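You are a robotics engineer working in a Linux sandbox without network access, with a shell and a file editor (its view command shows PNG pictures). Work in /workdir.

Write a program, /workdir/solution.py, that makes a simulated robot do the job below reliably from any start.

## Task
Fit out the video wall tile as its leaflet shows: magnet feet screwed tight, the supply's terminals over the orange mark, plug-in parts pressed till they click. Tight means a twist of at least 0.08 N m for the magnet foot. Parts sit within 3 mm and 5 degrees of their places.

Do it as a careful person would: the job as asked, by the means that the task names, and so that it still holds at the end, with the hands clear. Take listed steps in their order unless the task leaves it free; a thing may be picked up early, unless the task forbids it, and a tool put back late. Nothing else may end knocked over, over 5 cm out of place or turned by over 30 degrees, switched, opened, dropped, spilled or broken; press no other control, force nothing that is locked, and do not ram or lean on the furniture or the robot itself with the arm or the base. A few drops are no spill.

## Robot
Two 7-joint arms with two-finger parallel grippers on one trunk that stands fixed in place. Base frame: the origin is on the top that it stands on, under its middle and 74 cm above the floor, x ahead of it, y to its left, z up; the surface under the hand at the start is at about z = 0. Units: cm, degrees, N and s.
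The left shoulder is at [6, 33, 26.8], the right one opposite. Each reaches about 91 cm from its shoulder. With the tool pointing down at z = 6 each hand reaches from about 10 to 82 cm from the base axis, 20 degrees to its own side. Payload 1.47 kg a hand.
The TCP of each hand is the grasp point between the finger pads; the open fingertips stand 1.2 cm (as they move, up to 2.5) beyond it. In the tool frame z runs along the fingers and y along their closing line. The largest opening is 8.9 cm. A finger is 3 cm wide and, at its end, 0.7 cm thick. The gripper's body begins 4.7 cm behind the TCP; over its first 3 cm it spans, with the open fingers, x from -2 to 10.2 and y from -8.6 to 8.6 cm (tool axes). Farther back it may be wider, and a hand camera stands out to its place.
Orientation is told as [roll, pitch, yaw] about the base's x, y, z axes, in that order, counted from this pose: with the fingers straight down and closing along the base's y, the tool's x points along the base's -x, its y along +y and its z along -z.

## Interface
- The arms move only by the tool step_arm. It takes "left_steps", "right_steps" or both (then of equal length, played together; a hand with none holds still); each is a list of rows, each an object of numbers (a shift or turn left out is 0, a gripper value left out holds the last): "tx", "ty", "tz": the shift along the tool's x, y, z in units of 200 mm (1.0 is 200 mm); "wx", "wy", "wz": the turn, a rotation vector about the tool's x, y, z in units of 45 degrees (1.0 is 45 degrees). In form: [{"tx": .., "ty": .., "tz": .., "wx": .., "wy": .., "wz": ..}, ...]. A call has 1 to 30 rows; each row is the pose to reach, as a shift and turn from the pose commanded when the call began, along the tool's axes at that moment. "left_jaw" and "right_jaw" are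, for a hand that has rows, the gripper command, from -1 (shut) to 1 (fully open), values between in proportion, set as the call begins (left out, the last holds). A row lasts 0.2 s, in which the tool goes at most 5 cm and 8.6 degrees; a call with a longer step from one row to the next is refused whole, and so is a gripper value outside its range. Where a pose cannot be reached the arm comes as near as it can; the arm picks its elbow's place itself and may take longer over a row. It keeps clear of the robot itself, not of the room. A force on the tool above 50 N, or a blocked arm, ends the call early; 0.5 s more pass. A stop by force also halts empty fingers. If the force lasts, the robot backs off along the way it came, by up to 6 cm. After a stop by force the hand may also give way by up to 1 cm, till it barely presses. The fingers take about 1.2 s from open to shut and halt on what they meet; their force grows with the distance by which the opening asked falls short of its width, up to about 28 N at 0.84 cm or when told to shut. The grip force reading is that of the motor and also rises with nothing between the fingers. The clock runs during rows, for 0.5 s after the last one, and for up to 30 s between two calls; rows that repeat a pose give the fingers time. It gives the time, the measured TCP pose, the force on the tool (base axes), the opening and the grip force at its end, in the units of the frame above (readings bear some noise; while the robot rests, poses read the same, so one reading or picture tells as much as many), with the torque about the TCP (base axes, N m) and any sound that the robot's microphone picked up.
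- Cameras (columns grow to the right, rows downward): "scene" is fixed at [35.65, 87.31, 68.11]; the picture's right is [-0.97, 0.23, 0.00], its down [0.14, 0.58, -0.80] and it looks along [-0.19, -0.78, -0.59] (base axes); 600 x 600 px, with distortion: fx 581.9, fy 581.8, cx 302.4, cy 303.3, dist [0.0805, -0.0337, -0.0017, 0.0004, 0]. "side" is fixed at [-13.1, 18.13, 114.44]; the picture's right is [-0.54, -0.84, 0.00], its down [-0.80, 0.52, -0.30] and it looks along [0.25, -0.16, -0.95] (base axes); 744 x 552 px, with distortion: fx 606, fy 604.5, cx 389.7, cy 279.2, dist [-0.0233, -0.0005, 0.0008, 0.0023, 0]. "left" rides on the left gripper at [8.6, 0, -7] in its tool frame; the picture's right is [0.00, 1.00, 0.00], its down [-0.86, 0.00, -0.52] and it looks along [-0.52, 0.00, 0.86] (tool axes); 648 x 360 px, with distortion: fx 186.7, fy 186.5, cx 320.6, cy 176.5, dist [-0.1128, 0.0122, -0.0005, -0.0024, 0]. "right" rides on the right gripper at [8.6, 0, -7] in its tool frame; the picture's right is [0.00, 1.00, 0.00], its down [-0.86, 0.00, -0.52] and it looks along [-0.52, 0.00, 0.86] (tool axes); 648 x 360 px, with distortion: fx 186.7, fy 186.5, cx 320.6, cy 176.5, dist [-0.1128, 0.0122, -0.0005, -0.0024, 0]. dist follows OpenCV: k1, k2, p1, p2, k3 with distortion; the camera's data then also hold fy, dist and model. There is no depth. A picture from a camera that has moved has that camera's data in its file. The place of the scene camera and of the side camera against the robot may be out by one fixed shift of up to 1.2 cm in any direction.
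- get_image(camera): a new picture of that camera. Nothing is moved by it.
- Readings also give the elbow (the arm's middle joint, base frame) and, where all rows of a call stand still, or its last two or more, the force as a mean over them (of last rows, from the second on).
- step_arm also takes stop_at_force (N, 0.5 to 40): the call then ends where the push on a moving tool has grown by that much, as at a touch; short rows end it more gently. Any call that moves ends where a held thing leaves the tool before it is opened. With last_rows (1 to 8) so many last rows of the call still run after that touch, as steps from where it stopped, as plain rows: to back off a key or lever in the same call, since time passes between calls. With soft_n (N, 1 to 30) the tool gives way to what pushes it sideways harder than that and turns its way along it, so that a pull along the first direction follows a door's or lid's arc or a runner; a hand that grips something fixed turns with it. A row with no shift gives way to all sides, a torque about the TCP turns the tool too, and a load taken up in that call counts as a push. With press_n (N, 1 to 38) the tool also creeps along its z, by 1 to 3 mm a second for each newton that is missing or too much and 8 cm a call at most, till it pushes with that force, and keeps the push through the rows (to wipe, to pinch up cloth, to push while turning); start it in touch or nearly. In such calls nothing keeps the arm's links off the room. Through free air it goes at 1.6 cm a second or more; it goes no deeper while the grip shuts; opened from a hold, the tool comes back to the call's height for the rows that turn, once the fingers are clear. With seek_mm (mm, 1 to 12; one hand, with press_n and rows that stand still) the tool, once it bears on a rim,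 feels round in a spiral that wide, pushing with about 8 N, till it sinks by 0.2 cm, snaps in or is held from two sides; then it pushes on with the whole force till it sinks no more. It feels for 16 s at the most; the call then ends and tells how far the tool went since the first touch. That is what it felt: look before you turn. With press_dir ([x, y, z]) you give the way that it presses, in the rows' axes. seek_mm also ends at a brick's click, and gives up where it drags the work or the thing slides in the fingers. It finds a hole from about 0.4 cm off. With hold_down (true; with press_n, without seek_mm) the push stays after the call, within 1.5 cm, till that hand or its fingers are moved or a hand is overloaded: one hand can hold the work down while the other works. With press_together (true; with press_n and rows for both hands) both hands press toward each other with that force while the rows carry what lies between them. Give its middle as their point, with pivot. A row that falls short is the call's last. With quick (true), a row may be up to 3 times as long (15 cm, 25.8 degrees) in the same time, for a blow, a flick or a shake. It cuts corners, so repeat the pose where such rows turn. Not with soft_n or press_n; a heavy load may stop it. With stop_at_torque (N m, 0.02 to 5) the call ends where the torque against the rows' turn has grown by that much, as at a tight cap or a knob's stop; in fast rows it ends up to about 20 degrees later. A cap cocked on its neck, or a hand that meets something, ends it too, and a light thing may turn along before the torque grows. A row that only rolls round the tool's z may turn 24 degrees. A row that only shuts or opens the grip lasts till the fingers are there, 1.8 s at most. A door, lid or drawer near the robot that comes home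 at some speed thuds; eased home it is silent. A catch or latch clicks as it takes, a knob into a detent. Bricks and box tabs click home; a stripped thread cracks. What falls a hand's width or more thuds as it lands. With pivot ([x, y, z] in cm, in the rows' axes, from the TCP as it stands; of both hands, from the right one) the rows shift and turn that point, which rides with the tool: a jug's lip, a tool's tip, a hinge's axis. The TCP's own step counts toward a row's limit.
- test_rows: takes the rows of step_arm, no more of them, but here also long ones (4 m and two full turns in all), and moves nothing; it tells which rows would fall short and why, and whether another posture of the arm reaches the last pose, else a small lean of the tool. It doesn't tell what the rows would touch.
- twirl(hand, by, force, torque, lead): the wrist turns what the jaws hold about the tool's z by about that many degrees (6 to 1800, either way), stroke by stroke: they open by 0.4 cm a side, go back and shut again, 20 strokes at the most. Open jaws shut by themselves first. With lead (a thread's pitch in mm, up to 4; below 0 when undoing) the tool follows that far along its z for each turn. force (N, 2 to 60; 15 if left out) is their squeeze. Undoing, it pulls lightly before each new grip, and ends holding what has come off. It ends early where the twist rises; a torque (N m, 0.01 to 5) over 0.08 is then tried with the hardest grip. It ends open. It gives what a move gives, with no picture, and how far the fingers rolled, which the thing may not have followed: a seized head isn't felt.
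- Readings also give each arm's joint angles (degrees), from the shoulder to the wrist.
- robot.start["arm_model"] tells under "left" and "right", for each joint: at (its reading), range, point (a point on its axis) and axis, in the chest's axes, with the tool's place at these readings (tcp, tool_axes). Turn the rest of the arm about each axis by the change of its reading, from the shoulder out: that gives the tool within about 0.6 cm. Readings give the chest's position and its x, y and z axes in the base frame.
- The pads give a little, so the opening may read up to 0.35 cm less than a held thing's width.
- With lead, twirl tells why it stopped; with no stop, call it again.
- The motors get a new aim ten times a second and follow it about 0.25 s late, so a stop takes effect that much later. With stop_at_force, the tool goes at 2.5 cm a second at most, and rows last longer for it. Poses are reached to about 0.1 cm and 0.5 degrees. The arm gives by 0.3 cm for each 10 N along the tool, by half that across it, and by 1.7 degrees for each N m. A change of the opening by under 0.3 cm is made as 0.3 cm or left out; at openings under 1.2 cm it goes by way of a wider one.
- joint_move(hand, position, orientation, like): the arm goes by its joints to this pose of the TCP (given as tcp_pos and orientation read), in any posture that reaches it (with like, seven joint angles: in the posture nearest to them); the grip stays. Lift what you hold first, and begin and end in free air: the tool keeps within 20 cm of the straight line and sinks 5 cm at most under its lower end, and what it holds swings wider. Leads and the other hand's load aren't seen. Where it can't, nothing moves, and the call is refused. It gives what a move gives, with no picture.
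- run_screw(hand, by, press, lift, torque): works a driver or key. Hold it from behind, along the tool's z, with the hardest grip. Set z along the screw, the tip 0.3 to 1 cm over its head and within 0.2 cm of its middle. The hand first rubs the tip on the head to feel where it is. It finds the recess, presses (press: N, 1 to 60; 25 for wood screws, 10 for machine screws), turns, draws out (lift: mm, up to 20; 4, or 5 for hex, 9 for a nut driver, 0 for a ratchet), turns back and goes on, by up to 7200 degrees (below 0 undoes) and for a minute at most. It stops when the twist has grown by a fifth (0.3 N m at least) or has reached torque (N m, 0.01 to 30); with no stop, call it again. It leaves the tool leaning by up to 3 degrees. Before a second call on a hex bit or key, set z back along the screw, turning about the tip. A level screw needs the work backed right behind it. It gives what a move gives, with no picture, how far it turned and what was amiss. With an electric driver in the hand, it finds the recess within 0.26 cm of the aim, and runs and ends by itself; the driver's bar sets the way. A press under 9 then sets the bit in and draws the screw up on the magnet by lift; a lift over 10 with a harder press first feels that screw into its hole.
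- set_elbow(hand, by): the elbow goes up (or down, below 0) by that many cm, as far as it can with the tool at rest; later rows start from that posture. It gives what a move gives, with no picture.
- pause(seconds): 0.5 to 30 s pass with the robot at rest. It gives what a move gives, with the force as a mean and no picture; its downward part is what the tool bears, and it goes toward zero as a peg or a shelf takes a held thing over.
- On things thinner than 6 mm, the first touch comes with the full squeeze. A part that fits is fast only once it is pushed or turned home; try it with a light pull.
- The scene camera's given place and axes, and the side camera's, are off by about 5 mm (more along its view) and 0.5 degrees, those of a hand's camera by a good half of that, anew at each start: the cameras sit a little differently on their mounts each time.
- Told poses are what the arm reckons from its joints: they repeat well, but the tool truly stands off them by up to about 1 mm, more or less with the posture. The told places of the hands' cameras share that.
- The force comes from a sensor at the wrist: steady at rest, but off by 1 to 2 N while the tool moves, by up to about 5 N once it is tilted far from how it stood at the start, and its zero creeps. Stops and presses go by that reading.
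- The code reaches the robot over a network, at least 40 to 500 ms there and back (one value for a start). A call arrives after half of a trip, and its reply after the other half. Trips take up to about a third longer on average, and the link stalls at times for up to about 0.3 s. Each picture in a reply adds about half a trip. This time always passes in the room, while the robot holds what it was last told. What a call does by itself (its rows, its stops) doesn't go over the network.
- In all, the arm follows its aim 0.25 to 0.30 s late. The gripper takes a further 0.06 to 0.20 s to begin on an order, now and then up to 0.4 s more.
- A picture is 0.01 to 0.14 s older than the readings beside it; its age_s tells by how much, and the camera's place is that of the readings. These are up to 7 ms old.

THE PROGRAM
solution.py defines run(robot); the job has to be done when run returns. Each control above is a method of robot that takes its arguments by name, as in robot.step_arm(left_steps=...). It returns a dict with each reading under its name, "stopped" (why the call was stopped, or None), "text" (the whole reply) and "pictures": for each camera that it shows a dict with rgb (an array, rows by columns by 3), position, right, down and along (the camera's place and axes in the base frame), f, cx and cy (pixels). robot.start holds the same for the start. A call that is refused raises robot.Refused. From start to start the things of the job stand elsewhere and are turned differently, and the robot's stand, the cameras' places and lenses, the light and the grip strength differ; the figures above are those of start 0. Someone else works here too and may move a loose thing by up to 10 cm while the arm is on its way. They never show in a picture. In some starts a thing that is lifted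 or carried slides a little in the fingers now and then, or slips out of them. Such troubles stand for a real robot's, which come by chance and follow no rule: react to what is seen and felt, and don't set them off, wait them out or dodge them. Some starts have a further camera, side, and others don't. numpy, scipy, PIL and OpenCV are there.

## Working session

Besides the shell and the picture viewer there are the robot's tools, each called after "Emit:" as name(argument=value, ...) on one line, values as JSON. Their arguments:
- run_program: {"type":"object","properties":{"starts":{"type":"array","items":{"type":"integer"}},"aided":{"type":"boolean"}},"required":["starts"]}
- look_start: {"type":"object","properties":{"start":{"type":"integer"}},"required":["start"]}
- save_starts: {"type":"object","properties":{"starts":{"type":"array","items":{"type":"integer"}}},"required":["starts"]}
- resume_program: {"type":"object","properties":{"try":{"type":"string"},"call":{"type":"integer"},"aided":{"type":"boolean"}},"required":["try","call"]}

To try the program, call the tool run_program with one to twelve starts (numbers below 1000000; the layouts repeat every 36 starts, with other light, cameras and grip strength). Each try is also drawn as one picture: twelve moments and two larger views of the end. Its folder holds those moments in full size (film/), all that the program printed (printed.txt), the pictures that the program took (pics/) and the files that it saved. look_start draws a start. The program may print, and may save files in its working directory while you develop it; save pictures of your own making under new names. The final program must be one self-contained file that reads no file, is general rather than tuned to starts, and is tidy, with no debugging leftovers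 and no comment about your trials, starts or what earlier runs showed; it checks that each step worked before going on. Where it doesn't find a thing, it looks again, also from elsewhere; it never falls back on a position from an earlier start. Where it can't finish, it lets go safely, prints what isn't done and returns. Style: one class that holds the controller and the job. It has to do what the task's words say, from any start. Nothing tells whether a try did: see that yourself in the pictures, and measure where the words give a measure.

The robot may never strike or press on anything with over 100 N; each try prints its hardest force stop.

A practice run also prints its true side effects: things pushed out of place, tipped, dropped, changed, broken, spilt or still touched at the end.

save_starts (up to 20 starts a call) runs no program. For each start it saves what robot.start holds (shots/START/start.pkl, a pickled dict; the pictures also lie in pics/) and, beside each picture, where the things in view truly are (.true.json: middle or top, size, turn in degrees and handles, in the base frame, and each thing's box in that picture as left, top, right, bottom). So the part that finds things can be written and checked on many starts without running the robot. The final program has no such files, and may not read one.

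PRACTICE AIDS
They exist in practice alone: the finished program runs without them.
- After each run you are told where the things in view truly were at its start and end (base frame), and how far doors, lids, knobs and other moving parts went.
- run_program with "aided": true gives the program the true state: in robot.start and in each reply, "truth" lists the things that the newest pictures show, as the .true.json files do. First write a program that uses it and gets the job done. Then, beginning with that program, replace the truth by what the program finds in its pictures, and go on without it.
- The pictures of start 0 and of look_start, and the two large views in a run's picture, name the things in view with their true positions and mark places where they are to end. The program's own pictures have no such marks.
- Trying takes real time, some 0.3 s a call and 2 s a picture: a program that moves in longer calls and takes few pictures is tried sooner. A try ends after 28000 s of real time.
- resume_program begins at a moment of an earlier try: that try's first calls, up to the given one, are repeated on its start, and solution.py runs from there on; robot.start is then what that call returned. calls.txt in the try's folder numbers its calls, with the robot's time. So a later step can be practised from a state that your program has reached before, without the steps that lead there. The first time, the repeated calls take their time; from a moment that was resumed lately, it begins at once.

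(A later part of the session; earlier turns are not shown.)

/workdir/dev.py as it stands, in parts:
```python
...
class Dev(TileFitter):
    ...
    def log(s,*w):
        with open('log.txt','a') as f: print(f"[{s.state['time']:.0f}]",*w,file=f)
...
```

```bash
cd /workdir && cat src/j_hand* src/k_fit*
```

```text
    # ------------------------------------------------------------------ handling

    def reach(self, way, place):
        """Brings a hand to where it waits before it comes down on a place."""
        goal = place @ way.pose
        if not self.go(way.hand, way.joints, goal @ (LOW_HOVER if self.held[way.hand] else HOVER)):
            raise Setback("there is no free way for the arm")
        if not self.can_glide(way.hand, goal @ pose((0, 0, -3)), goal):
            self.failed[way.hand].append(way.joints)
            raise Setback("the arm cannot come down there")

    def grasp(self, hand, part, grasp, in_hand, anyhow=False):
        """Closes in on a part, stopping at a touch, and shuts the fingers on it. anyhow: another hold will do too."""
        start, goal, opening = self.tool(hand), part.place @ inv(in_hand), self.width(hand)
        self.failed[hand].append(self.joints(hand))
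        self.glide(hand, goal @ pose((0, 0, max((inv(goal) @ start)[2, 3], -4.5))))
        if self.glide(hand, goal, 0.35, stop_at_force=5):
            self.set_jaws(hand, 0)
            as_meant = abs(self.width(hand) - grasp.width + 0.05) < min(0.3, 0.5 * grasp.width)
            if as_meant or anyhow and 0.7 < self.width(hand) < opening - 0.3:
                self.upset += [] if as_meant else [part.kind.name]
                self.loose = [thing for thing in self.loose if thing is not part]
                short = (inv(self.tool(hand)) @ goal)[:3, 3] * (1, 0, 1)
                self.held[hand], part.in_hand, part.width = part, pose(short) @ in_hand, self.width(hand)
                part.centred, part.asked = grasp.use == "fit", 0
                self.failed[hand].pop()
                if part.kind.joint == "screwed" and part.width > 1.7:
                    # Fingers that shut all the way would pinch a slipping foot by its rim and shoot it off.
                    part.asked = part.width - 0.35
                    self.set_jaws(hand, part.asked)
                return
            self.note("width", self.width(hand))
            self.set_jaws(hand, opening)
        self.note("stuck", (inv(goal) @ self.tool(hand))[:3, 3], gap(goal, self.tool(hand))[1], self.force(hand), self.width(hand), self.state["stopped"])
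        self.glide(hand, start)
        self.upset.append(part.kind.name)
        self.misses.append(goal)
        raise Setback("the fingers did not get hold of it")

    def let_go(self, hand, place, opening):
        """Leaves the held part at a place and draws the hand back."""
        part, self.held[hand] = self.held[hand], None
        part.place, part.like, part.traced = place, 2, True
        self.loose.append(part)
        self.set_jaws(hand, opening)
        self.glide(hand, self.tool(hand) @ HOVER, 1.5)

    def lift(self, hand):
        """Raises the held part gently, once it is out from under the leaflet; leaves it where it is if it is caught."""
        part, start = self.held[hand], self.tool(hand)
        corners = carry(inv(self.leaflet) @ start @ part.in_hand, part.body.points)
        behind = corners[(corners[:, 0] > -0.5) & (corners[:, 0] > corners[:, 2] / 2 - 0.8), 1]
        if len(behind) and np.abs(behind).min() < 22.5:
            start = pose(self.leaflet[:3, 1] * np.sign(behind[0]) * (23 - np.abs(behind).min()) + (0, 0, 0.15)) @ start
            self.glide(hand, start, 0.2, stop_at_force=5)
        if part.kind.joint == "screwed" and (start @ part.in_hand)[2, 3] < 2:
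            leaning = self.lean(hand, pose((0, 0, 0.2)) @ start, self.joints(hand), self.joints(hand))[0]
            start = leaning if self.glide(hand, leaning, 0.2, stop_at_force=8) else self.tool(hand)
        raised = pose((0, 0, 1.3)) @ start
        self.glide(hand, raised, 0.2, stop_at_force=8)
        if self.state["stopped"] and start[2, 3] < 9:
            self.failed[hand].append(self.joints(hand))
            self.upset.append(part.kind.name)
            self.let_go(hand, start @ part.in_hand, part.width + PLAY[2])
            raise Setback("it is caught")
        self.glide(hand, raised @ pose((0, 0, -2)), 0.5, stop_at_force=12)

    def take(self, part, way, anyhow):
        """Makes sure from right above that a part is still there, and lifts it."""
        hand = way.hand
        self.set_jaws(hand, way.opening)
        self.reach(way, part.place)
        view = self.see(hand)
        place, support = align(part.body, part.place, [view], (0.3, 0.3, 0, 0, 0, 4 if part.rest.period else 0))
        like = likeness(view, part.body, place, self.ground_things())
        self.note("take", hand, way.grasp.use, way.grasp.width, way.opening, gap(place, part.place), like, support, way.cost)
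        if max(like, support - 0.15) < 0.45 - 0.04 * self.setbacks:
            self.upset.append(part.kind.name)
            raise Setback("it is no longer where it was")
        part.place = place
        self.grasp(hand, part, way.grasp, inv(way.pose), anyhow)
        self.lift(hand)

    def ways_down(self, hand, place):
        """The ways to bring a held part to a place."""
        part = self.held[hand]
        return self.approaches(part, place, [Record(width=part.width, cost=0, pose=inv(part.in_hand))], [hand])

    def put_down(self, hand, first=()):
        """Lays a held part on the open table, in one of some poses if that can be done."""
        part = self.held[hand]
        # A foot is not stood on its thin stud alone, but aslant on stud and rim.
        aslant = part.kind.joint == "screwed" and part.rest.pose[2, 2] > 0.5
        if aslant:
            part.rest, first = part.kind.fallen[1], ()
            self.upset.append(part.kind.name)
        for place in itertools.chain(first, self.free_places(part)):
            place = pose(0.3 * aslant * Z) @ place
            for way in self.ways_down(hand, place)[:1]:
                self.reach(way, place)
                self.glide(hand, pose((0, 0, 2)) @ place @ way.pose)
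                self.glide(hand, pose((0, 0, -0.6)) @ place @ way.pose, 0.15, stop_at_force=3)
                return self.let_go(hand, self.tool(hand) @ inv(way.pose), way.opening)
        raise Setback("there is no room to put it down")

    def shove(self, part):
        """Pushes or drags a part that cannot be taken to where it has more room."""
        options = self.shoves(part)
        if not options:
            raise Setback("the fingers have no room to take it or to push it")
        way, shift = options[0].way, options[0].shift
        hand, start = way.hand, options[0].place @ way.pose
        self.note("shove", hand, way.grasp.use, shift, options[0].cost, start[:3, 2])
        self.set_jaws(hand, 0)
        self.reach(way, options[0].place)
        self.failed[hand].append(way.joints)
        self.misses.append(start)
        self.upset.append(part.kind.name)
        self.phantoms.append((part.kind, middle(part)))
        self.glide(hand, start @ pose((0, 0, -3)))
        dragging = way.grasp.use == "drag"
        if abs(self.touch(hand, start, 1.4, -0.5 * dragging)[2]) < 0.35:
            part.like, part.traced, self.sounds = 2, True, ""
            if dragging:
                self.push(hand, 4, start[2, 3] - 0.4)
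            elif self.state["stopped"]:
                self.nudge(hand, 0.15 * Z)
            start = self.tool(hand)
            self.glide(hand, pose(shift) @ start, 0.3, stop_at_force=8)
            part.place = pose((self.tool(hand) - start)[:3, 3] * (1, 1, 0)) @ part.place
            self.glide(hand, pose((0, 0, 0.4) - 0.3 * unit(shift)) @ self.tool(hand))
        else:
            part.like, part.traced = 0.4, False
        self.note("shoved", (self.tool(hand) - start)[:3, 3])
        self.glide(hand, self.tool(hand) @ HOVER, 1.5)

    def hand_over(self, giver, fit):
        """Passes a part to the other hand, which takes it by its top."""
        part, taker = self.held[giver], OTHER[giver]
        self.set_jaws(taker, fit.grasp.width + PLAY[0])
        for option in self.meeting(giver, fit):
            take = option.give @ option.take
            if (self.go(giver, option.giving, option.give) and self.travel(taker, option.taking, take @ STAND_OFF[0])
                    and self.can_glide(taker, take @ STAND_OFF[1], take)):
                break
        else:
            raise Setback("the hands cannot meet")
        views = [self.see(taker)]
        self.glide(taker, take @ STAND_OFF[1])
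        views.append(self.see(taker))
        expected = self.tool(giver) @ part.in_hand
        part.place = align(part.kind.body, expected, views, (0.3, 0.3, 0.3, 0, 5, 0), self.tool(giver)[:3, :3],
                           (8, 5, 3, 2, 1.5))[0]
        self.note("meet", gap(part.place, expected), (inv(self.tool(giver)) @ part.place)[:3, 3] - part.in_hand[:3, 3], option.cost, option.give[:3, 3])
        taken = Record(**{**vars(part), "rest": part.kind.rests[0], "body": part.kind.body})
        self.grasp(taker, taken, fit.grasp, inv(option.take) @ part.in_hand)
        self.held[giver] = None
        self.set_jaws(giver, part.width + PLAY[1])
        self.glide(giver, self.tool(giver) @ pose((0, 0, -9)), 1.5)

    # ------------------------------------------------------------------ fitting

    def nudge(self, hand, shift):
        """Shifts the pose that a hand is told to keep; under load the hand itself goes less far."""
        step = np.array(shift) @ self.tool(hand)[:3, :3] / 20
        return self.call("step_arm", **{hand + "_steps": [dict(zip(("tx", "ty", "tz"), map(float, step)))]})

    def touch(self, hand, goal, high, low):
        """Feels downward from one height over a tool pose to another; gives where from that pose the tool stopped."""
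        under = goal[2, 3] + high - self.tool(hand)[2, 3]
        if under > 0:
            self.nudge(hand, (0, 0, under + 0.2))
        self.glide(hand, pose((0, 0, high + 0.15)) @ goal, 1, **({"stop_at_force": 8} if under < -1 else {}))
        if not self.state["stopped"]:
            self.glide(hand, pose((0, 0, high)) @ goal, 1)
            self.unloaded = self.force(hand)
            self.glide(hand, pose((0, 0, low)) @ goal, 0.1, stop_at_force=3)
        return self.tool(hand)[:3, 3] - goal[:3, 3]

    def push(self, hand, most, lowest=0.0, firm=0.8):
        """Pushes down ever harder till something clicks or the tool is down at a height.

        The tool gives way to the sides, and is drawn back to where it began the more the firmer it is to be.
        """
        start = self.tool(hand)[:3, 3]
        for _ in range(int(most / 1.5)):
            felt, place = self.force(hand) - self.unloaded, self.tool(hand)[:3, 3]
            if self.clicked() or felt[2] > most - 1 or place[2] < lowest:
                break
            aside = 0.022 * felt + firm * (start - place)
            if self.nudge(hand, (*aside[:2], -np.clip(0.03 * (most - felt[2]), 0.05, 0.2)))["stopped"]:
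                break
        self.note("push", felt, self.sounds, self.tool(hand)[2, 3] - lowest, (place - start)[:2], _) if most > 15 else None

    def clicked(self):
        return "snap" in self.sounds

    def ease_off(self, hand):
        self.nudge(hand, (self.force(hand) - self.unloaded) * (0.015, 0.015, 0.035))

    def sight(self, hand, seat):
        """Measures the held part and its socket in one picture.

        Gives the tool's pose with the part on its seat, and the line of sight, along which the picture tells little.
        """
        part, view = self.held[hand], self.see(hand)
        held = view.tool @ part.in_hand
        ray = unit(carry(held, part.body.middle) - view.camera[:3, 3])
        across = axes(np.cross(view.tool[:3, 1], ray), ray)
        (place, level_fit), (turned, turned_fit) = (
            align(part.body, held, [view], (0.15, 0.02, 0, 0, turn, 0), across, (6, 4, 3, 2, 1.5)) for turn in (0, 4))
        self.note("in hand", ((carry(place, part.body.middle) - carry(held, part.body.middle)) @ across)[:2],
                  Rotation.from_matrix(turned[:3, :3] @ held[:3, :3].T).as_rotvec(degrees=True) @ across[:, 1], level_fit, turned_fit)
        if gap(turned, held)[1] > 11 + self.setbacks and turned_fit > level_fit:
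            part.in_hand, part.centred = inv(view.tool) @ turned, False
            raise Setback("it has turned in the fingers")
        part.in_hand = inv(view.tool) @ place
        view.screens += [(thing.body, thing.place) for thing in self.fitted] + [(part.body, place)]
        tile = align(TILE, self.tile, [view], (0.15, 0.15, 0.05, 0.1, 0.1, 0.3))[0]
        socket = around(TILE, seat[:3, 3], part.body.radius + 1.8)
        tile = align(socket, tile, [view], (0.1, 0.1, 0, 0, 0, 0), reaches=(3, 2, 1.5))[0]
        spot = pose((tile @ seat)[:3, 3], (self.tile @ seat)[:3, :3])
        return min(spot @ part.kind.turns @ inv(part.in_hand), key=lambda tool: gap(tool, view.tool)[1]), ray

    def enter(self, hand, seat, seated, ray):
        """Touches the socket's rim to learn how low the part hangs, then probes till it sinks in or the socket yields."""
        made = self.held[hand].kind
        lower = self.touch(hand, seated @ pose((0, 0.45, 0)), made.rim + 0.9, made.rim - 0.6)[2] - made.rim
        self.note("rim", lower)
        if abs(lower) > 0.6 and not self.clicked():
            if lower > 0 and len(self.free_seats(made)) > 1:
                self.loose += [thing for thing in self.in_seats(made) if thing.seat is seat]
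            raise Setback("it does not meet its socket")
        seated = pose(lower * ray / ray[2]) @ seated
        spots = np.array(list(itertools.product(np.arange(-20, 21) / 50, np.arange(-12, 13) / 50, [0])))
        chances = np.exp(-np.linalg.norm(spots / (0.12, 0.07, 1), axis=1))
        spots = spots @ axes(np.cross(seated[:3, 1], Z), Z).T
        depth = 0.15 if made.joint == "screwed" else 0.3
        for _ in range(14):
            if self.clicked():
                return self.tool(hand)
            aim = spots[chances.argmax()]
            touched = self.touch(hand, pose(aim) @ seated, made.rim + 0.3, -0.1)[2]
            if touched > made.rim + 0.35 and not self.clicked():
                raise Setback("it has slid in the fingers")
            if made.joint != "screwed" and touched > made.rim - depth:
                self.push(hand, 11, firm=0)
            reached = self.tool(hand)[:3, 3] - seated[:3, 3]
            self.note("probe", aim @ seated[:3, :2], reached @ seated[:3, :2], made.rim - touched, made.rim - reached[2])
            if reached[2] < made.rim - depth or touched - reached[2] > 0.1:
                return pose(reached * (1, 1, 0)) @ seated
            self.ease_off(hand)
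            for tried, width in ((reached, 0.08), (aim, 0.03)):
                chances *= 1 - 0.97 * np.exp(-(np.linalg.norm((spots - tried)[:, :2], axis=1) / width) ** 4)
        raise Setback("it does not go into its socket")

    def screw(self, hand):
        """Turns a foot till it is tight; tells whether it is, and whether it went in all the way in this go."""
        part, self.held[hand], start, turned = self.held[hand], None, self.tool(hand), 0
        flipped, elbow = abs(self.joints(hand)[4]) > 90, self.state[hand + "_elbow"][2]
        while True:
            reply = self.call("twirl", hand=hand, by=330 if flipped else 750, force=15, torque=0.12, lead=0.7)
            rolled, reason = reply.get("fingers rolled", 0), reply["stopped"] or ""
            turned += rolled
            self.note("twirl", rolled, reason, self.joints(hand).round(), self.state[hand + "_elbow"][2], self.tool(hand)[:3, 3] - start[:3, 3]) if flipped else None
            if reason and "no room" not in reason or rolled < 30 or turned > 3500:
                break
            if flipped:
                # The strokes raise the elbow till the wrist has no room left.
                self.call("set_elbow", hand=hand, by=elbow - self.state[hand + "_elbow"][2])
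                self.note("elbow", self.joints(hand).round(), self.state[hand + "_elbow"][2], self.tool(hand)[:3, 3] - start[:3, 3], self.state["stopped"], self.force(hand))
            self.glide(hand, pose(start[:3, 3] - (0, 0, 0.07 * min(turned / 360, 6)), self.tool(hand)[:3, :3]), 0.2)
        self.note("turned", turned, reply["stopped"], self.sounds)
        self.held[hand], part.tight = part, "twist" in reason
        return part.tight and turned > 1500

    def drive(self, hand, seat, seated, opening):
        """Screws or pushes a part into the socket that it has entered and lets go; tells whether it is surely fast."""
        part = self.held[hand]
        if part.kind.joint == "screwed":
            fast = part.centred and self.screw(hand)
        else:
            self.push(hand, 38 if part.kind.joint == "plugged" else 24, seated[2, 3] - 0.15)
            fast = self.clicked()
            self.ease_off(hand)
        self.note("at", self.tool(hand)[:3, 3] - seated[:3, 3])
        part.closing = self.tool(hand)[:3, 1]
        self.let_go(hand, self.tile @ seat, opening)
        return fast

    def press_home(self, part):
        """Feels with the shut fingertips how far a part stands above its seat, and presses on it if it does.

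        Gives the height that is left: 0 once the part is home, None if it is not in its socket.
        """
        top, height = 9 - cast(part.body, (0, 0, 9), np.array([(0, 0, 8)]))[1][0], None
        for may_press in (part.kind.joint != "screwed", True, False):
            way = min(self.approaches(part, part.place, grasps("press", 0, (0, 0, top - 0.15))), default=None,
                      key=lambda way: way.cost + max(85 - way.joints[3], 0) / 10 + 4 * self.failures_near(way.hand, way.joints)
                      + np.abs(way.joints - self.joints(way.hand)).max() / 60)
            if way is None:
                break
            hand, home = way.hand, part.place @ way.pose
            self.set_jaws(hand, 0)
            self.reach(way, part.place)
            height = self.touch(hand, home, part.kind.rim + 0.6, -0.4)[2]
            self.note("top", hand, height)
            proud = 0.17 < height < part.kind.rim + 0.3
            if proud and may_press:
                self.push(hand, 46 if part.kind.joint == "plugged" else 25, home[2, 3] - 0.3)
                self.ease_off(hand)
            self.glide(hand, home @ HOVER, 1.5)
            if abs(height) <= 0.17 or self.clicked():
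                return 0
            if not (proud and may_press):
                return height if proud else None
            self.failed[hand].append(way.joints)
        return height

    def secure(self, part, seat):
        """Brings home a part that stands in a seat: by its top, or with a fresh grip across the last, which rights it.

        If neither helps, the part is taken out again.
        """
        for last in (False, False, True):
            height = self.press_home(part)
            if height == 0 and getattr(part, "tight", part.kind.joint != "screwed"):
                return
            self.upset.append(part.kind.name)
            ways = self.approaches(part, part.place, [grasp for grasp in part.kind.grasps if grasp.use == "fit"])
            if height is None or not ways:
                raise Setback("it is not in its seat")
            way = min(ways, key=lambda way: way.cost + 8 * abs((part.place @ way.pose)[:3, 1] @ getattr(part, "closing", Z)))
            self.set_jaws(way.hand, way.opening)
            self.reach(way, part.place)
            seated, part.place = part.place @ way.pose, pose((0, 0, height)) @ part.place
            self.grasp(way.hand, part, way.grasp, inv(way.pose))
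            if last:
                self.lift(way.hand)
                raise Setback("it does not go home")
            if self.drive(way.hand, seat, seated, way.opening):
                return

    def insert(self, hand):
        """Brings a held part into the mouth of a socket.

        Gives the seat, the tool's pose with the part on it, and an opening that there is room for.
        """
        made, there = self.held[hand].kind, blocks_of(thing for thing in self.loose if thing.like > 0.6)
        options = [(way.cost + 20 * (box_distances(carry(self.tile @ seat, made.body.middle), there) < 0.3), seat, way)
                   for seat in self.free_seats(made) for way in self.ways_down(hand, self.tile @ seat)]
        if not options:
            raise Setback("it cannot be fitted as it is held")
        _, seat, way = min(options, key=lambda option: option[0])
        self.reach(way, self.tile @ seat)
        self.failed[hand].append(way.joints)
        self.glide(hand, pose((0, 0, 3.5)) @ self.tile @ seat @ way.pose)
        self.sounds = ""
        seated = self.enter(hand, seat, *self.sight(hand, seat))
        self.failed[hand].pop()
        return seat, seated, way.opening

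    def install(self, hand):
        """Sets a held part into a seat and makes sure that it is fast there. A well-held foot is tried several times."""
        part = self.held[hand]
        for again in (part.kind.joint == "screwed",) * 3 + (False,):
            try:
                seat, seated, opening = self.insert(hand)
                break
            except Setback as setback:
                if not (again and self.held[hand] and part.centred):
                    raise
                self.log(f"{part.kind.name}: {setback}")
                self.back_off(hand)
        if not self.drive(hand, seat, seated, opening):
            self.secure(part, seat)
        self.tick_off(part, seat)
```

```bash
cd /workdir && cat src/l_job* dev.py job.py job2.py job3.py
```

```text
    # ------------------------------------------------------------------ the job

    def free_seats(self, made):
        return [seat for seat in made.seats if all(thing.seat is not seat for thing in self.fitted)]

    def tick_off(self, part, seat):
        part.seat, self.setbacks, self.searches, self.failed = seat, 0, 0, {hand: [] for hand in HANDS}
        self.fitted, self.misses = self.fitted + [part], []
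        self.loose = [thing for thing in self.loose if thing is not part and self.free_seats(thing.kind)]
        self.log(part.kind.name, "fitted")

    def move_aside(self, thing):
        """Lays a part down on the open table."""
        part = self.examine(thing)
        plan = self.plan(part, aside=True)
        if plan is None:
            raise Setback(f"the {part.kind.name} cannot be moved aside")
        self.take(part, plan.way, True)
        self.put_down(plan.way.hand, [plan.relay])

    def free_tight_spot(self, made):
        """Moves a part that would be hard to get at once the earlier ones stand on the tile; tells if there was one."""
        earlier = itertools.takewhile(lambda other: other is not made, PARTS)
        besides = [Record(body=other.body, place=self.tile @ seat) for other in earlier for seat in other.seats]
        for thing in self.loose:
            if thing.kind is made and np.abs(carry(inv(self.tile), middle(thing))).max() < 26:
                now, later = (min((way.cost for way in self.approaches(thing, thing.place, made.grasps, HANDS, more)),
                                  default=99) for more in ([], besides))
                if later > now + 3:
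                    self.note("tight", now, later)
                    self.move_aside(thing)
                    return True
        return False

    def make_room(self, part):
        """Leaves a part that cannot be taken till last, moves a neighbour away, or else pushes it into the open."""
        near = [thing for thing in self.others(part) if thing.kind.joint != "screwed"
                and box_distances(carry(part.place, part.body.points), blocks_of([thing])).min() < 3]
        if self.setbacks < len(self.free_seats(part.kind)) - 1 and self.on_bench(middle(part)[None])[0]:
            part.like = 0.52
        elif near and self.setbacks % 3 < 2:
            self.move_aside(near[self.setbacks % len(near)])
        else:
            self.shove(part)
        raise Setback("the fingers had no room to take it")

    def look_for(self, made):
        """Searches the table for a part: by what has changed, and every other time afresh from new places."""
        near, self.slipped_at = self.slipped_at, None
        self.searches = self.searches + 1 if near is None else 1
        self.upset.append(made.name)
        if self.searches % 2:
            self.trace(made, self.tile[:3, 3] if near is None else near)
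        else:
            self.survey(SPOTS + self.random.uniform(-7, 7, (len(SPOTS), 2)), made)
        raise Setback("it had to be searched for")

    def advance(self, made):
        """Fits a part of a kind to one of its free seats, or else does what has to come first."""
        found = [thing for thing in self.loose if thing.kind is made and thing.like > 0]
        if self.slipped_at is not None or not found or self.setbacks % 6 == 5:
            return self.look_for(made)
        part = self.examine(max(found, key=lambda thing: thing.like))
        for seat, turn in itertools.product(self.free_seats(made), made.turns):
            distance, angle = gap(part.place, self.tile @ seat @ turn)
            if distance < 0.9 and angle < 15:
                part.place, self.sounds = self.tile @ seat, ""
                self.secure(part, seat)
                return self.tick_off(part, seat)
        plan, rest = self.plan(part), part.rest
        if plan is None or self.setbacks % 6 == 4 and plan.way.cost > 6:
            return self.make_room(part)
        self.take(part, plan.way, plan.relay is not None)
        if plan.relay is not None:
            return self.put_down(plan.way.hand, [plan.relay])
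        if plan.fit.hand != plan.way.hand:
            self.hand_over(plan.way.hand, plan.fit)
            if made.body.radius > 3.5 and any(rest is fallen for fallen in made.fallen):
                return self.put_down(plan.fit.hand)
        self.install(plan.fit.hand)

    def back_off(self, hand):
        """Draws a hand back from what it is near."""
        back = self.tool(hand) @ pose((0, 0, -5))
        now, then = self.clearance(hand, np.vstack([self.joints(hand), self.inverse(hand, back, [self.joints(hand)])[0]]),
                                   self.obstacles())
        if self.held[hand] and back[2, 2] < -0.65 and now < 1.5:
            self.lift(hand)
        elif now < min(1.5, then):
            self.glide(hand, back, 0.5, stop_at_force=12)
        self.sidestep(hand)

    def sidestep(self, hand):
        """Moves a hand level and away from the robot, where it is so near that its travels may be refused."""
        shifts = [np.zeros(3)] + [rot("z", yaw) @ (4 * X) for yaw in range(0, 360, 30)]
        tools = np.array([pose(shift) @ self.tool(hand) for shift in shifts])
        joints, reached = self.inverse(hand, tools, [self.joints(hand)] * len(tools))
        own = self.robot_clearance(hand, joints)
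        room = self.room_clearance(hand, joints, self.obstacles(0, 3.6) + blocks_of(self.holders + self.fitted + self.loose))
        gain = np.where(reached & (room > min(room[0], 1) - 0.1), own - own[0], 0)
        if own[0] < 4 and gain.max() > 1:
            self.note("sidestep", hand, own[0], gain.max())
            self.glide(hand, tools[gain.argmax()], 0.5, stop_at_force=8)

    def recover(self):
        """Frees the hands, and lays down what they hold."""
        for hand in sorted(HANDS, key=lambda hand: bool(self.held[hand])):
            self.back_off(hand)
        for hand in HANDS:
            if self.held[hand]:
                self.put_down(hand)

    def persist(self, step, made, done, tries):
        """Repeats a step for a kind of part till it is done, and begins anew after each setback."""
        self.setbacks = 0
        for _ in range(2 * tries * len(made.seats)):
            try:
                self.recover()
                if done(step(made)):
                    return True
            except (Setback, self.robot.Refused) as setback:
                self.log(f"{made.name}: {setback}")
                self.setbacks += 1
            if self.setbacks >= tries:
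                break
        return False

    def withdraw(self):
        """Leaves the hands empty and clear of the work."""
        for _ in range(3):
            try:
                self.recover()
                break
            except (Setback, self.robot.Refused) as setback:
                self.log(setback)
        for hand in HANDS:
            if self.held[hand]:
                self.glide(hand, pose((0, 0, -14)) @ self.tool(hand), 0.5, stop_at_force=4)
                self.let_go(hand, self.tool(hand), self.width(hand) + PLAY[0])
            self.go(hand, self.homes[hand][0])

    def run(self):
        try:
            self.find_tile()
            self.survey(SPOTS)
            self.calibrate_both()
            for made in PARTS:
                self.persist(self.free_tight_spot, made, lambda moved: not moved, 4)
            for made in PARTS:
                if not self.persist(self.advance, made, lambda _: not self.free_seats(made), 30):
                    raise Setback(f"gave up on the {made.name}")
        except (Setback, self.robot.Refused) as setback:
            self.log(setback)
        self.withdraw()
        missing = [f"{made.name} ({len(self.free_seats(made))})" for made in PARTS if self.free_seats(made)]
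        self.log("not fitted: " + ", ".join(missing) if missing else "the tile is fitted out")


def run(robot):
    TileFitter(robot).run()
import pickle,io,time as _time
REG=[o for k in PARTS+HOLDERS for o in [k,k.body,*k.rests,*k.fallen,*[r.body for r in k.rests+k.fallen],*k.seats,*k.grasps]]
IDS={id(o):i+1 for i,o in enumerate(REG)}
np.set_printoptions(precision=2,suppress=True,linewidth=170)
class Dev(TileFitter):
    def __init__(s,robot):
        s.pics=[]; s.np=0; super().__init__(robot)
    def snap(s,cam,tag=''):
        r=s.robot.get_image(camera=cam); p=r['pictures'][cam]
        s.dump_pics(); s.np+=1; s.pics.append(dict(p,tag=tag,cam=cam,truth=r.get('truth'),rd={k:v for k,v in s.state.items() if k not in('pictures','truth')}))
        return p
    tag=''
    def log(s,*w):
        with open('log.txt','a') as f: print(f"[{s.state['time']:.0f}]",*w,file=f)
    def note(s,*w):
        s.log(*[np.round(x,2) if isinstance(x,(float,np.floating,tuple)) else x for x in w])
    def take_picture(s,h):
        import sys
        f=sys._getframe(2); tag=f.f_code.co_name
        if tag in('look_at',): tag=f.f_back.f_code.co_name
        s.call('pause',seconds=.5); p=s.snap(h,tag)
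        s.pics[-1].update(mount=s.cameras[h].mount,gain=s.cameras[h].gain,tile=s.tile,leaflet=s.leaflet,held={a:(b.kind.name,b.in_hand) for a,b in s.held.items() if b},fitted=[(t.kind.name,t.place) for t in s.fitted],holders=[(t.kind.name,t.place) for t in s.holders])
        s.log('pic',s.np-1,tag,h[0])
        for a,b in s.held.items():
            T=[t for t in s.pics[-1]['truth'] or [] if b and t['name']==b.kind.name]
            if T:
                E=s.tool(a)@b.in_hand; c=carry(E,b.body.middle); t=min(T,key=lambda t:np.linalg.norm(t['centre']-c))
                s.note('TRUE',a,(t['centre']-c)@s.tool(a)[:3,:3],'tilt',t['tilt'],np.degrees(np.arccos(min(1,E[2,2]))))
        return p['rgb']
    verbose=False
    def call(s,name,**a):
        try: r=super().call(name,**a)
        except Setback:
            s.log('  LOST in',name,[s.tool(h)[:3,3] for h in HANDS],s.state['stopped'],s.state.get('heard')); raise
        extra={k:v for k,v in r.items() if not k.startswith(('left_','right_','chest','stop')) and 'joints allow' not in k and 'head pan' not in k and k not in('time','text','pictures','truth')}
        if r['stopped'] and 'as was asked' not in r['stopped'] and name!='twirl' or s.verbose or set(extra)-{'fingers rolled','strokes'} and extra.get('heard')!='snap':
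            h=a.get('hand') or ('left' if 'left_steps' in a else 'right')
            s.log('  >',name,h[0],*[f'{k}={v}' for k,v in a.items() if not k.endswith('steps') and k not in('hand','like','position','orientation')],'tcp',s.tool(h)[:3,3],'F',s.force(h),'mean',r.get(h+'_mean force'),'M',np.array(r[h+'_moment']),'w',s.width(h),'|',(r['stopped'] or '').split('; the commanded')[0].replace('the force on the tool ',''),extra or '')
        return r
    states=[]
    def keep(s,tag):
        f=io.BytesIO(); P=pickle.Pickler(f); P.persistent_id=lambda o:IDS.get(id(o))
        for t in s.loose+s.fitted+s.holders+[b for b in s.held.values() if b]: t.view=None
        P.dump({k:getattr(s,k) for k in('slipped_at','searches','tile','leaflet','holders','loose','fitted','held','upset','phantoms','misses','failed','setbacks')}|{'cameras':{h:Record(**{**vars(c),'frames':[c.frames[0][:1,:1]]*8 if c.frames else [],'table':[]}) for h,c in s.cameras.items()}})
        s.states.append((s.state['time'],tag,f.getvalue()))
    def restore(s,run,at=None):
        L=pickle.load(open(f'/workdir/runs/{run}/states.pkl','rb')); t,tag,b=min(L,key=lambda e:abs(e[0]-(at or s.state['time'])))
        U=pickle.Unpickler(io.BytesIO(b)); U.persistent_load=lambda i:REG[i-1]; C=s.cameras; vars(s).update(U.load()); [setattr(s.cameras[h],'optics',C[h].optics) for h in HANDS]; s.log('restored',t,tag)
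    def advance(s,made):
        s.keep('advance'); s.log('--',made.name); return super().advance(made)
    def install(s,h):
        s.keep('install'); return super().install(h)
    def dump(s):
        pickle.dump(s.states,open('states.pkl','wb')); s.dump_pics()
    def dump_pics(s):
        with open('pics.pkl','ab') as f:
            for p in s.pics: pickle.dump(dict(p,rgb=cv2.imencode('.png',p['rgb'])[1]),f)
        s.pics=[]
    def goto(s,h,T,margin=0):
        q,ok=s.postures(h,T)
        c=s.clearance(h,q,s.obstacles())[0]
        if not ok[0] or c<margin: raise RuntimeError(('skip',h,T[:3,3],ok,c,q))
        r=s.travel(h,q[0],T)
        if not r: raise RuntimeError(('travel failed',h,T[:3,3]))
        return r
def down(x,y,z,yaw=0,pitch=0): return pose((x,y,z),rot('z',yaw)@rot('y',pitch)@DOWN)
def run(robot):
    s=Dev(robot)
    try: s.run()
    except Exception:
        import traceback; s.log(traceback.format_exc()); print('EXC')
    finally:
        s.dump(); print('fitted',len(s.fitted),'t',s.state['time'])
CASES=[('060_start147',566,0),('060_start146',851,0)]
def run(robot):
    s=Dev(robot); name,t,i=min(CASES,key=lambda c:abs(c[1]-s.state['time'])); s.restore(name,t); made=PARTS[i]; n=len(s.fitted)
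    s.failed={h:[] for h in HANDS}; s.misses=[]; s.slipped_at=None
    try:
        s.persist(s.advance,made,lambda _:len(s.fitted)>n,5)
    except Exception:
        import traceback; s.log(traceback.format_exc()); print('EXC')
    s.dump()
class Stress(Dev):
    """drops parts on their way, as a slip would"""
    KINDS=range(0,10); DROPS=1; LIMIT=15
    def __init__(s,robot):
        super().__init__(robot); s.R=np.random.default_rng(int(abs(s.state['left_tcp_pos'][0]*1000+s.cameras['left'].optics['focal'][0]*100))); s.due=s.DROPS; s.armed=False; s.sunk=0
    def drop(s,h):
        part=s.held[h]; s.due-=1; s.armed=False
        if part.kind.joint=='screwed' and s.R.random()<0 and s.tool(h)[2,2]<-.9:
            T=s.tool(h)@pose(turn=rot('x',s.R.choice([-40,40])))
            q,ok=s.inverse(h,T,[s.joints(h)])
            if ok[0] and s.clearance(h,q,s.obstacles())[0]>1: s.glide(h,T)
        P=s.tool(h)@part.in_hand; c=carry(P,part.body.middle); s.held[h]=None
        s.set_jaws(h,part.width+1); s.call('pause',seconds=1.5); s.snap(h,'drop')
        T=[t for t in s.pics[-1]['truth'] or [] if t['name']==part.kind.name and not any(np.linalg.norm(middle(f)-t['centre'])<.9 for f in s.fitted+[x for x in s.others(part) if x.like>.56])]
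        t=min(T,key=lambda t:np.linalg.norm((t['centre']-c)[:2]),default=None)
        s.note('DROP',part.kind.name,c.round(1),'tilt',round(np.degrees(np.arccos(P[2,2].clip(-1,1)))),'->',t and (t['centre'],t['tilt']).__str__(),'TILE' if t and np.abs(carry(inv(s.tile),t['centre'])[:2]).max()<12.6 else '')
        s.upset.append(part.kind.name); s.slipped_at=s.tool(h)[:3,3]
        if t and t['centre'][2]<.3: s.slipped_at=None; s.skip(part.kind,'SUNK')
        raise Setback('dropped')
    def skip(s,made,why):
        s.log(why,made.name); s.fitted.append(Record(kind=made,body=made.body,place=pose((0,0,-300)),seat=s.free_seats(made)[0])); s.due=s.DROPS; s.setbacks=0
    def hop(s,h,*a,**k):
        r=super().hop(h,*a,**k)
        if s.held[h] and not s.held[OTHER[h]] and s.due>0 and s.tool(h)[0,3]>8 and s.R.random()<.17: s.drop(h)
        return r
    def sight(s,h,seat):
        if s.due>0: s.drop(h)
        return super().sight(h,seat)
    def tick_off(s,p,seat): s.due=s.DROPS if p.kind.joint=='screwed' else 1; return super().tick_off(p,seat)
    def screw(s,h):
        part,s.held[h]=s.held[h],None; r=s.call('twirl',hand=h,by=400,force=15,torque=.12,lead=.7); s.held[h]=part; part.tight=True
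        s.note('turned',r.get('fingers rolled'),r['stopped']); return not r['stopped']
    def run(s):
        s.find_tile(); s.survey(SPOTS)
        for made in PARTS: s.due=0; s.persist(s.free_tight_spot,made,lambda moved:not moved,4)
        for i in s.KINDS:
            made=PARTS[i]; s.due=s.DROPS
            while s.free_seats(made):
                if not s.persist(s.advance,made,lambda _:not s.free_seats(made),s.LIMIT):
                    s.skip(made,'GAVEUP')
                    if i==1: s.skip(PARTS[2],'SKIPPED')
        s.withdraw()
def run(robot):
    s=Stress(robot)
    try: s.run()
    except Exception:
        import traceback; s.log(traceback.format_exc()); print('EXC')
    finally:
        s.dump()
```

```bash
cd /workdir && cat t73.py; cat t60.py; cat lg.sh; for r in runs/045_start122 runs/047_start0 runs/047_start38 runs/053_start142 runs/060_start148; do echo $r; grep -n -B4 -A1 "LOST" $r/log.txt | cut -c1-190 | head -14; done
```

```text
import glob,re,pickle,numpy as np
np.set_printoptions(precision=1,suppress=True)
for f in sorted(glob.glob('runs/0[3-6]*/log.txt')):
    L=open(f).read().splitlines(); ev=[]
    for i,l in enumerate(L):
        if 'LOST' in l and i+1<len(L) and 'foot' in L[i+1] or 'DROP' in l and 'foot' in l:
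            t=float(l[1:l.index(']')]); take=next((x for x in L[i::-1] if '] take' in x or '] meet' in x),'')
            ev.append((t,re.sub(r'array|\s+',' ',l)[:110],take[:34]))
    if not ev: continue
    P=[]; g=open(f.replace('log.txt','pics.pkl'),'rb')
    while g.peek(1):
        p=pickle.load(g); P+=[(q['rd']['time'],[(np.array(x['centre']),x['tilt']) for x in q['truth'] or [] if 'magnet foot' in x['name']]) for q in (p if isinstance(p,list) else [p])]
    for t,l,take in ev:
        sunk=any(c[2]<0 and c[2]>-5 for tt,T in P if t<tt<t+90 for c,_ in T)
        print(f[5:17],'SUNK' if sunk else '    ',l,'|',take)
import pickle,sys,numpy as np
np.set_printoptions(precision=1,suppress=True)
run,s,name,t0,t1=sys.argv[1:6]
f=open(f'runs/{run}_start{s}/pics.pkl','rb'); seen=set()
while f.peek(1):
    p=pickle.load(f); t=p['rd']['time']
    if float(t0)<=t<=float(t1):
        for x in p['truth'] or []:
            if name in x['name']:
                k=tuple(np.round(np.array(x['centre'])*2))
                if k not in seen: seen.add(k); print(f'{t:.0f}',p['tag'],np.array(x['centre']),x['tilt'])
#!/bin/bash
# lg.sh run start [from-time] [to-time]
grep -v "^\[[0-9]*\] pic" runs/$1_start$2/log.txt | awk -v a=${3:-0} -v b=${4:-99999} '{t=substr($1,2)+0; if(!/^\[/ || (t>=a&&t<=b))print}' | sed 's/  */ /g; s/\[ /\[/g; s/ \]/\]/g; s/the twist at the wrist rose to the torque asked for/tight/; s/magnet foot/foot/' | cut -c1-170
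runs/045_start122
69-[765] pic 29 examine l
70-[765] measured 0 [42.63 13.29  1.15] [1.61 1.34 1.2 ]  0.0
71-[776] pic 30 take l
72-[776] take left fit 1.96 3.46 [0.09 0.  ] 0.82 0.08
73:[787]   LOST in joint_move [array([ 22.98, -62.4 ,  38.73]), array([42.52, 13.35,  8.91])] stopped (left hand): the held thing left the tool; the commanded pose is now the measured one No
74-[787] magnet foot: it slipped out of the fingers
--
314-[2188] pic 113 examine l
315-[2188] measured 1 [15.99 -5.74  0.62] [1.75 1.74 1.49]  90.0
316-[2194] pic 114 take l
317-[2194] take left give 0.54 2.04 [0.09 0.54] 0.91 1.24
318:[2217]   LOST in joint_move [array([ 22.96, -62.43,  38.83]), array([ 41.5 , -20.96,   7.23])] stopped (left hand): the held thing left the tool; the commanded pose is now the measured o
319-[2217] locating pin: it slipped out of the fingers
runs/047_start0
61-[381] TRUE right [-0.05 -0.01 -0.02] tilt 45 45.1
62-[384] pic 37 hand_over l
63-[384] TRUE right [-0.05 -0.02 -0.03] tilt 45 45.1
64-[384] meet [0.04 0.83] 0.86 [ 0.01 -0.02 -0.03] 2.71 [22.6  15.19 10.04]
65:[400]   LOST in joint_move [array([ 22.96, -62.45,  38.8 ]), array([23.63, 15.94,  7.05])] stopped (left hand): the held thing left the tool; the commanded pose is now the measured one No
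66-[400] magnet foot: it slipped out of the fingers
--
159-[1035] pic 86 examine l
160-[1035] measured 0 [29.78 23.03  1.15] [1.55 1.29 1.08]  0.0
161-[1052] pic 87 take r
162-[1052] take right move 1.96 3.46 [0.06 0.  ] 0.77 0.5
163:[1065]   LOST in joint_move [array([25.27, 21.23,  8.72]), array([-32.58,  49.47,  38.81])] stopped (right hand): the held thing left the tool; the commanded pose is now the measured one
164-[1065] magnet foot: it slipped out of the fingers
runs/047_start38
28-[173] TRUE left [-0.05 -0.04 -0.02] tilt 46 45.1
29-[175] pic 20 hand_over r
30-[175] TRUE left [-0.04 -0.04 -0.01] tilt 46 45.1
31-[175] meet [0.09 2.52] 0.76 [-0.01 -0.06  0.07] 2.94 [46.   17.51 10.03]
32:[195]   LOST in joint_move [array([16.  , -7.96,  6.5 ]), array([23.01, 62.44, 38.79])] stopped (right hand): the held thing left the tool; the commanded pose is now the measured one None
33-[195] magnet foot: it slipped out of the fingers
--
96-[598] TRUE left [-0.19 -0.01  0.06] tilt 45 44.9
97-[600] pic 52 hand_over r
98-[600] TRUE left [-0.12 -0.01 -0.01] tilt 45 44.9
99-[600] meet [0.16 0.62] 0.81 [-0.15  0.02 -0.04] 2.72 [46.    9.53 10.01]
100:[621]   LOST in joint_move [array([16.7 , -7.33,  6.81]), array([23.05, 62.42, 38.83])] stopped (right hand): the held thing left the tool; the commanded pose is now the measured one Non
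101-[621] magnet foot: it slipped out of the fingers
--
runs/053_start142
43-[527] pic 21 examine r
44-[527] measured 0 [36.13  7.41  1.17] [1.65 1.64 0.91]  0.0
45-[534] pic 22 take r
46-[534] take right fit 1.96 3.46 [0.03 0.  ] 0.74 0.0
47:[544]   LOST in step_arm [array([36.12,  8.59,  5.07]), array([23.02, 62.41, 38.8 ])] stopped in row 7 (right hand): the held thing left the tool; the commanded pose is now the measured o
48-[544] magnet foot: it slipped out of the fingers
runs/060_start148
77-[839] pic 32 examine r
78-[839] measured 0 [31.39  7.89  1.15] [1.68 1.68 1.2 ]  0.0
79-[857] pic 33 take l
80-[857] take left fit 1.96 3.46 [0.04 0.  ] 0.82 0.78 0.3
81:[870]   LOST in step_arm [array([ 23.06, -62.43,  38.82]), array([33.04,  7.89,  6.69])] None None
82-[870] magnet foot: it slipped out of the fingers
```

```bash
cd /workdir && cat > t74.py <<'E'
import glob,re,pickle,numpy as np,collections
rows=[]
for f in sorted(glob.glob('runs/0[4-6]*/log.txt')):
    if f[5:8] not in('045','047','053','060'): continue
    L=open(f).read().splitlines(); n=0
    takes=sum('] take' in l for l in L)
    ev=[]
    for i,l in enumerate(L):
        if '] take' in l: n+=1
        if 'LOST' in l:
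            t=float(l[1:l.index(']')]); j=next(k for k in range(i,-1,-1) if '] take' in L[k] or '] meet' in L[k]); tk=L[j]
            t0=float(tk[1:tk.index(']')]); z=min(float(m.split(',')[2]) for m in re.findall(r'array\(\[([^\]]*)\]',l))
            ev.append(f"#{n}:{L[i+1].split('] ')[1].split(':')[0].split()[-1]}/{'M' if 'meet' in tk else tk.split()[3][0]}{t-t0:.0f}s z{z:.0f}")
    print(f[5:17],takes,' '.join(ev))
E
python3 t74.py
```

```text
045_start108 18 
045_start111 23 
045_start113 19 #2:foot/f15s z7 #6:board/f26s z7
045_start119 7 #2:foot/f8s z5 #3:foot/f17s z8 #5:foot/f27s z10
045_start121 21 #13:outlet/f11s z8
045_start122 20 #4:foot/f11s z9 #16:pin/g23s z7
045_start124 24 #6:board/f19s z9 #8:board/f13s z6 #14:outlet/f19s z6
045_start125 19 #3:foot/f10s z7 #18:pin/M20s z9
045_start126 26 #2:foot/f14s z7 #9:board/f16s z5 #10:board/f18s z7
045_start127 17 
045_start128 23 #2:foot/f20s z7 #16:lock/g19s z9 #19:pin/m18s z10
045_start130 17 
047_start0/l 13 #6:foot/M16s z7 #13:foot/m13s z9
047_start3/l 29 
047_start38/ 36 #2:foot/M20s z6 #8:foot/M21s z7 #19:foot/g16s z10 #21:foot/m9s z7
053_start131 20 #5:foot/g17s z7 #13:inlet/m27s z6
053_start132 20 #7:foot/g16s z8
053_start133 21 
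053_start134 25 #8:board/f15s z7 #10:card/f36s z8 #13:cover/f12s z7 #16:inlet/f16s z7 #21:pin/g20s z6
053_start135 7 #7:foot/m9s z7
053_start136 22 #9:inlet/m11s z7 #14:lock/M13s z6
053_start137 18 
053_start138 20 #3:foot/f11s z5 #13:lock/m31s z6
053_start139 22 #5:board/f10s z6 #14:lock/g17s z10 #19:pin/M18s z7
053_start140 22 
053_start141 21 
053_start142 6 #3:foot/f10s z5
060_start143 1 
060_start144 18 
060_start145 17 
060_start146 5 
060_start147 3 
060_start148 20 #5:foot/f13s z7
060_start149 20 #5:foot/m22s z9
060_start150 22 
060_start151 17 
060_start152 16 
060_start153 20 #7:card/f66s z8
060_start154 20 
```

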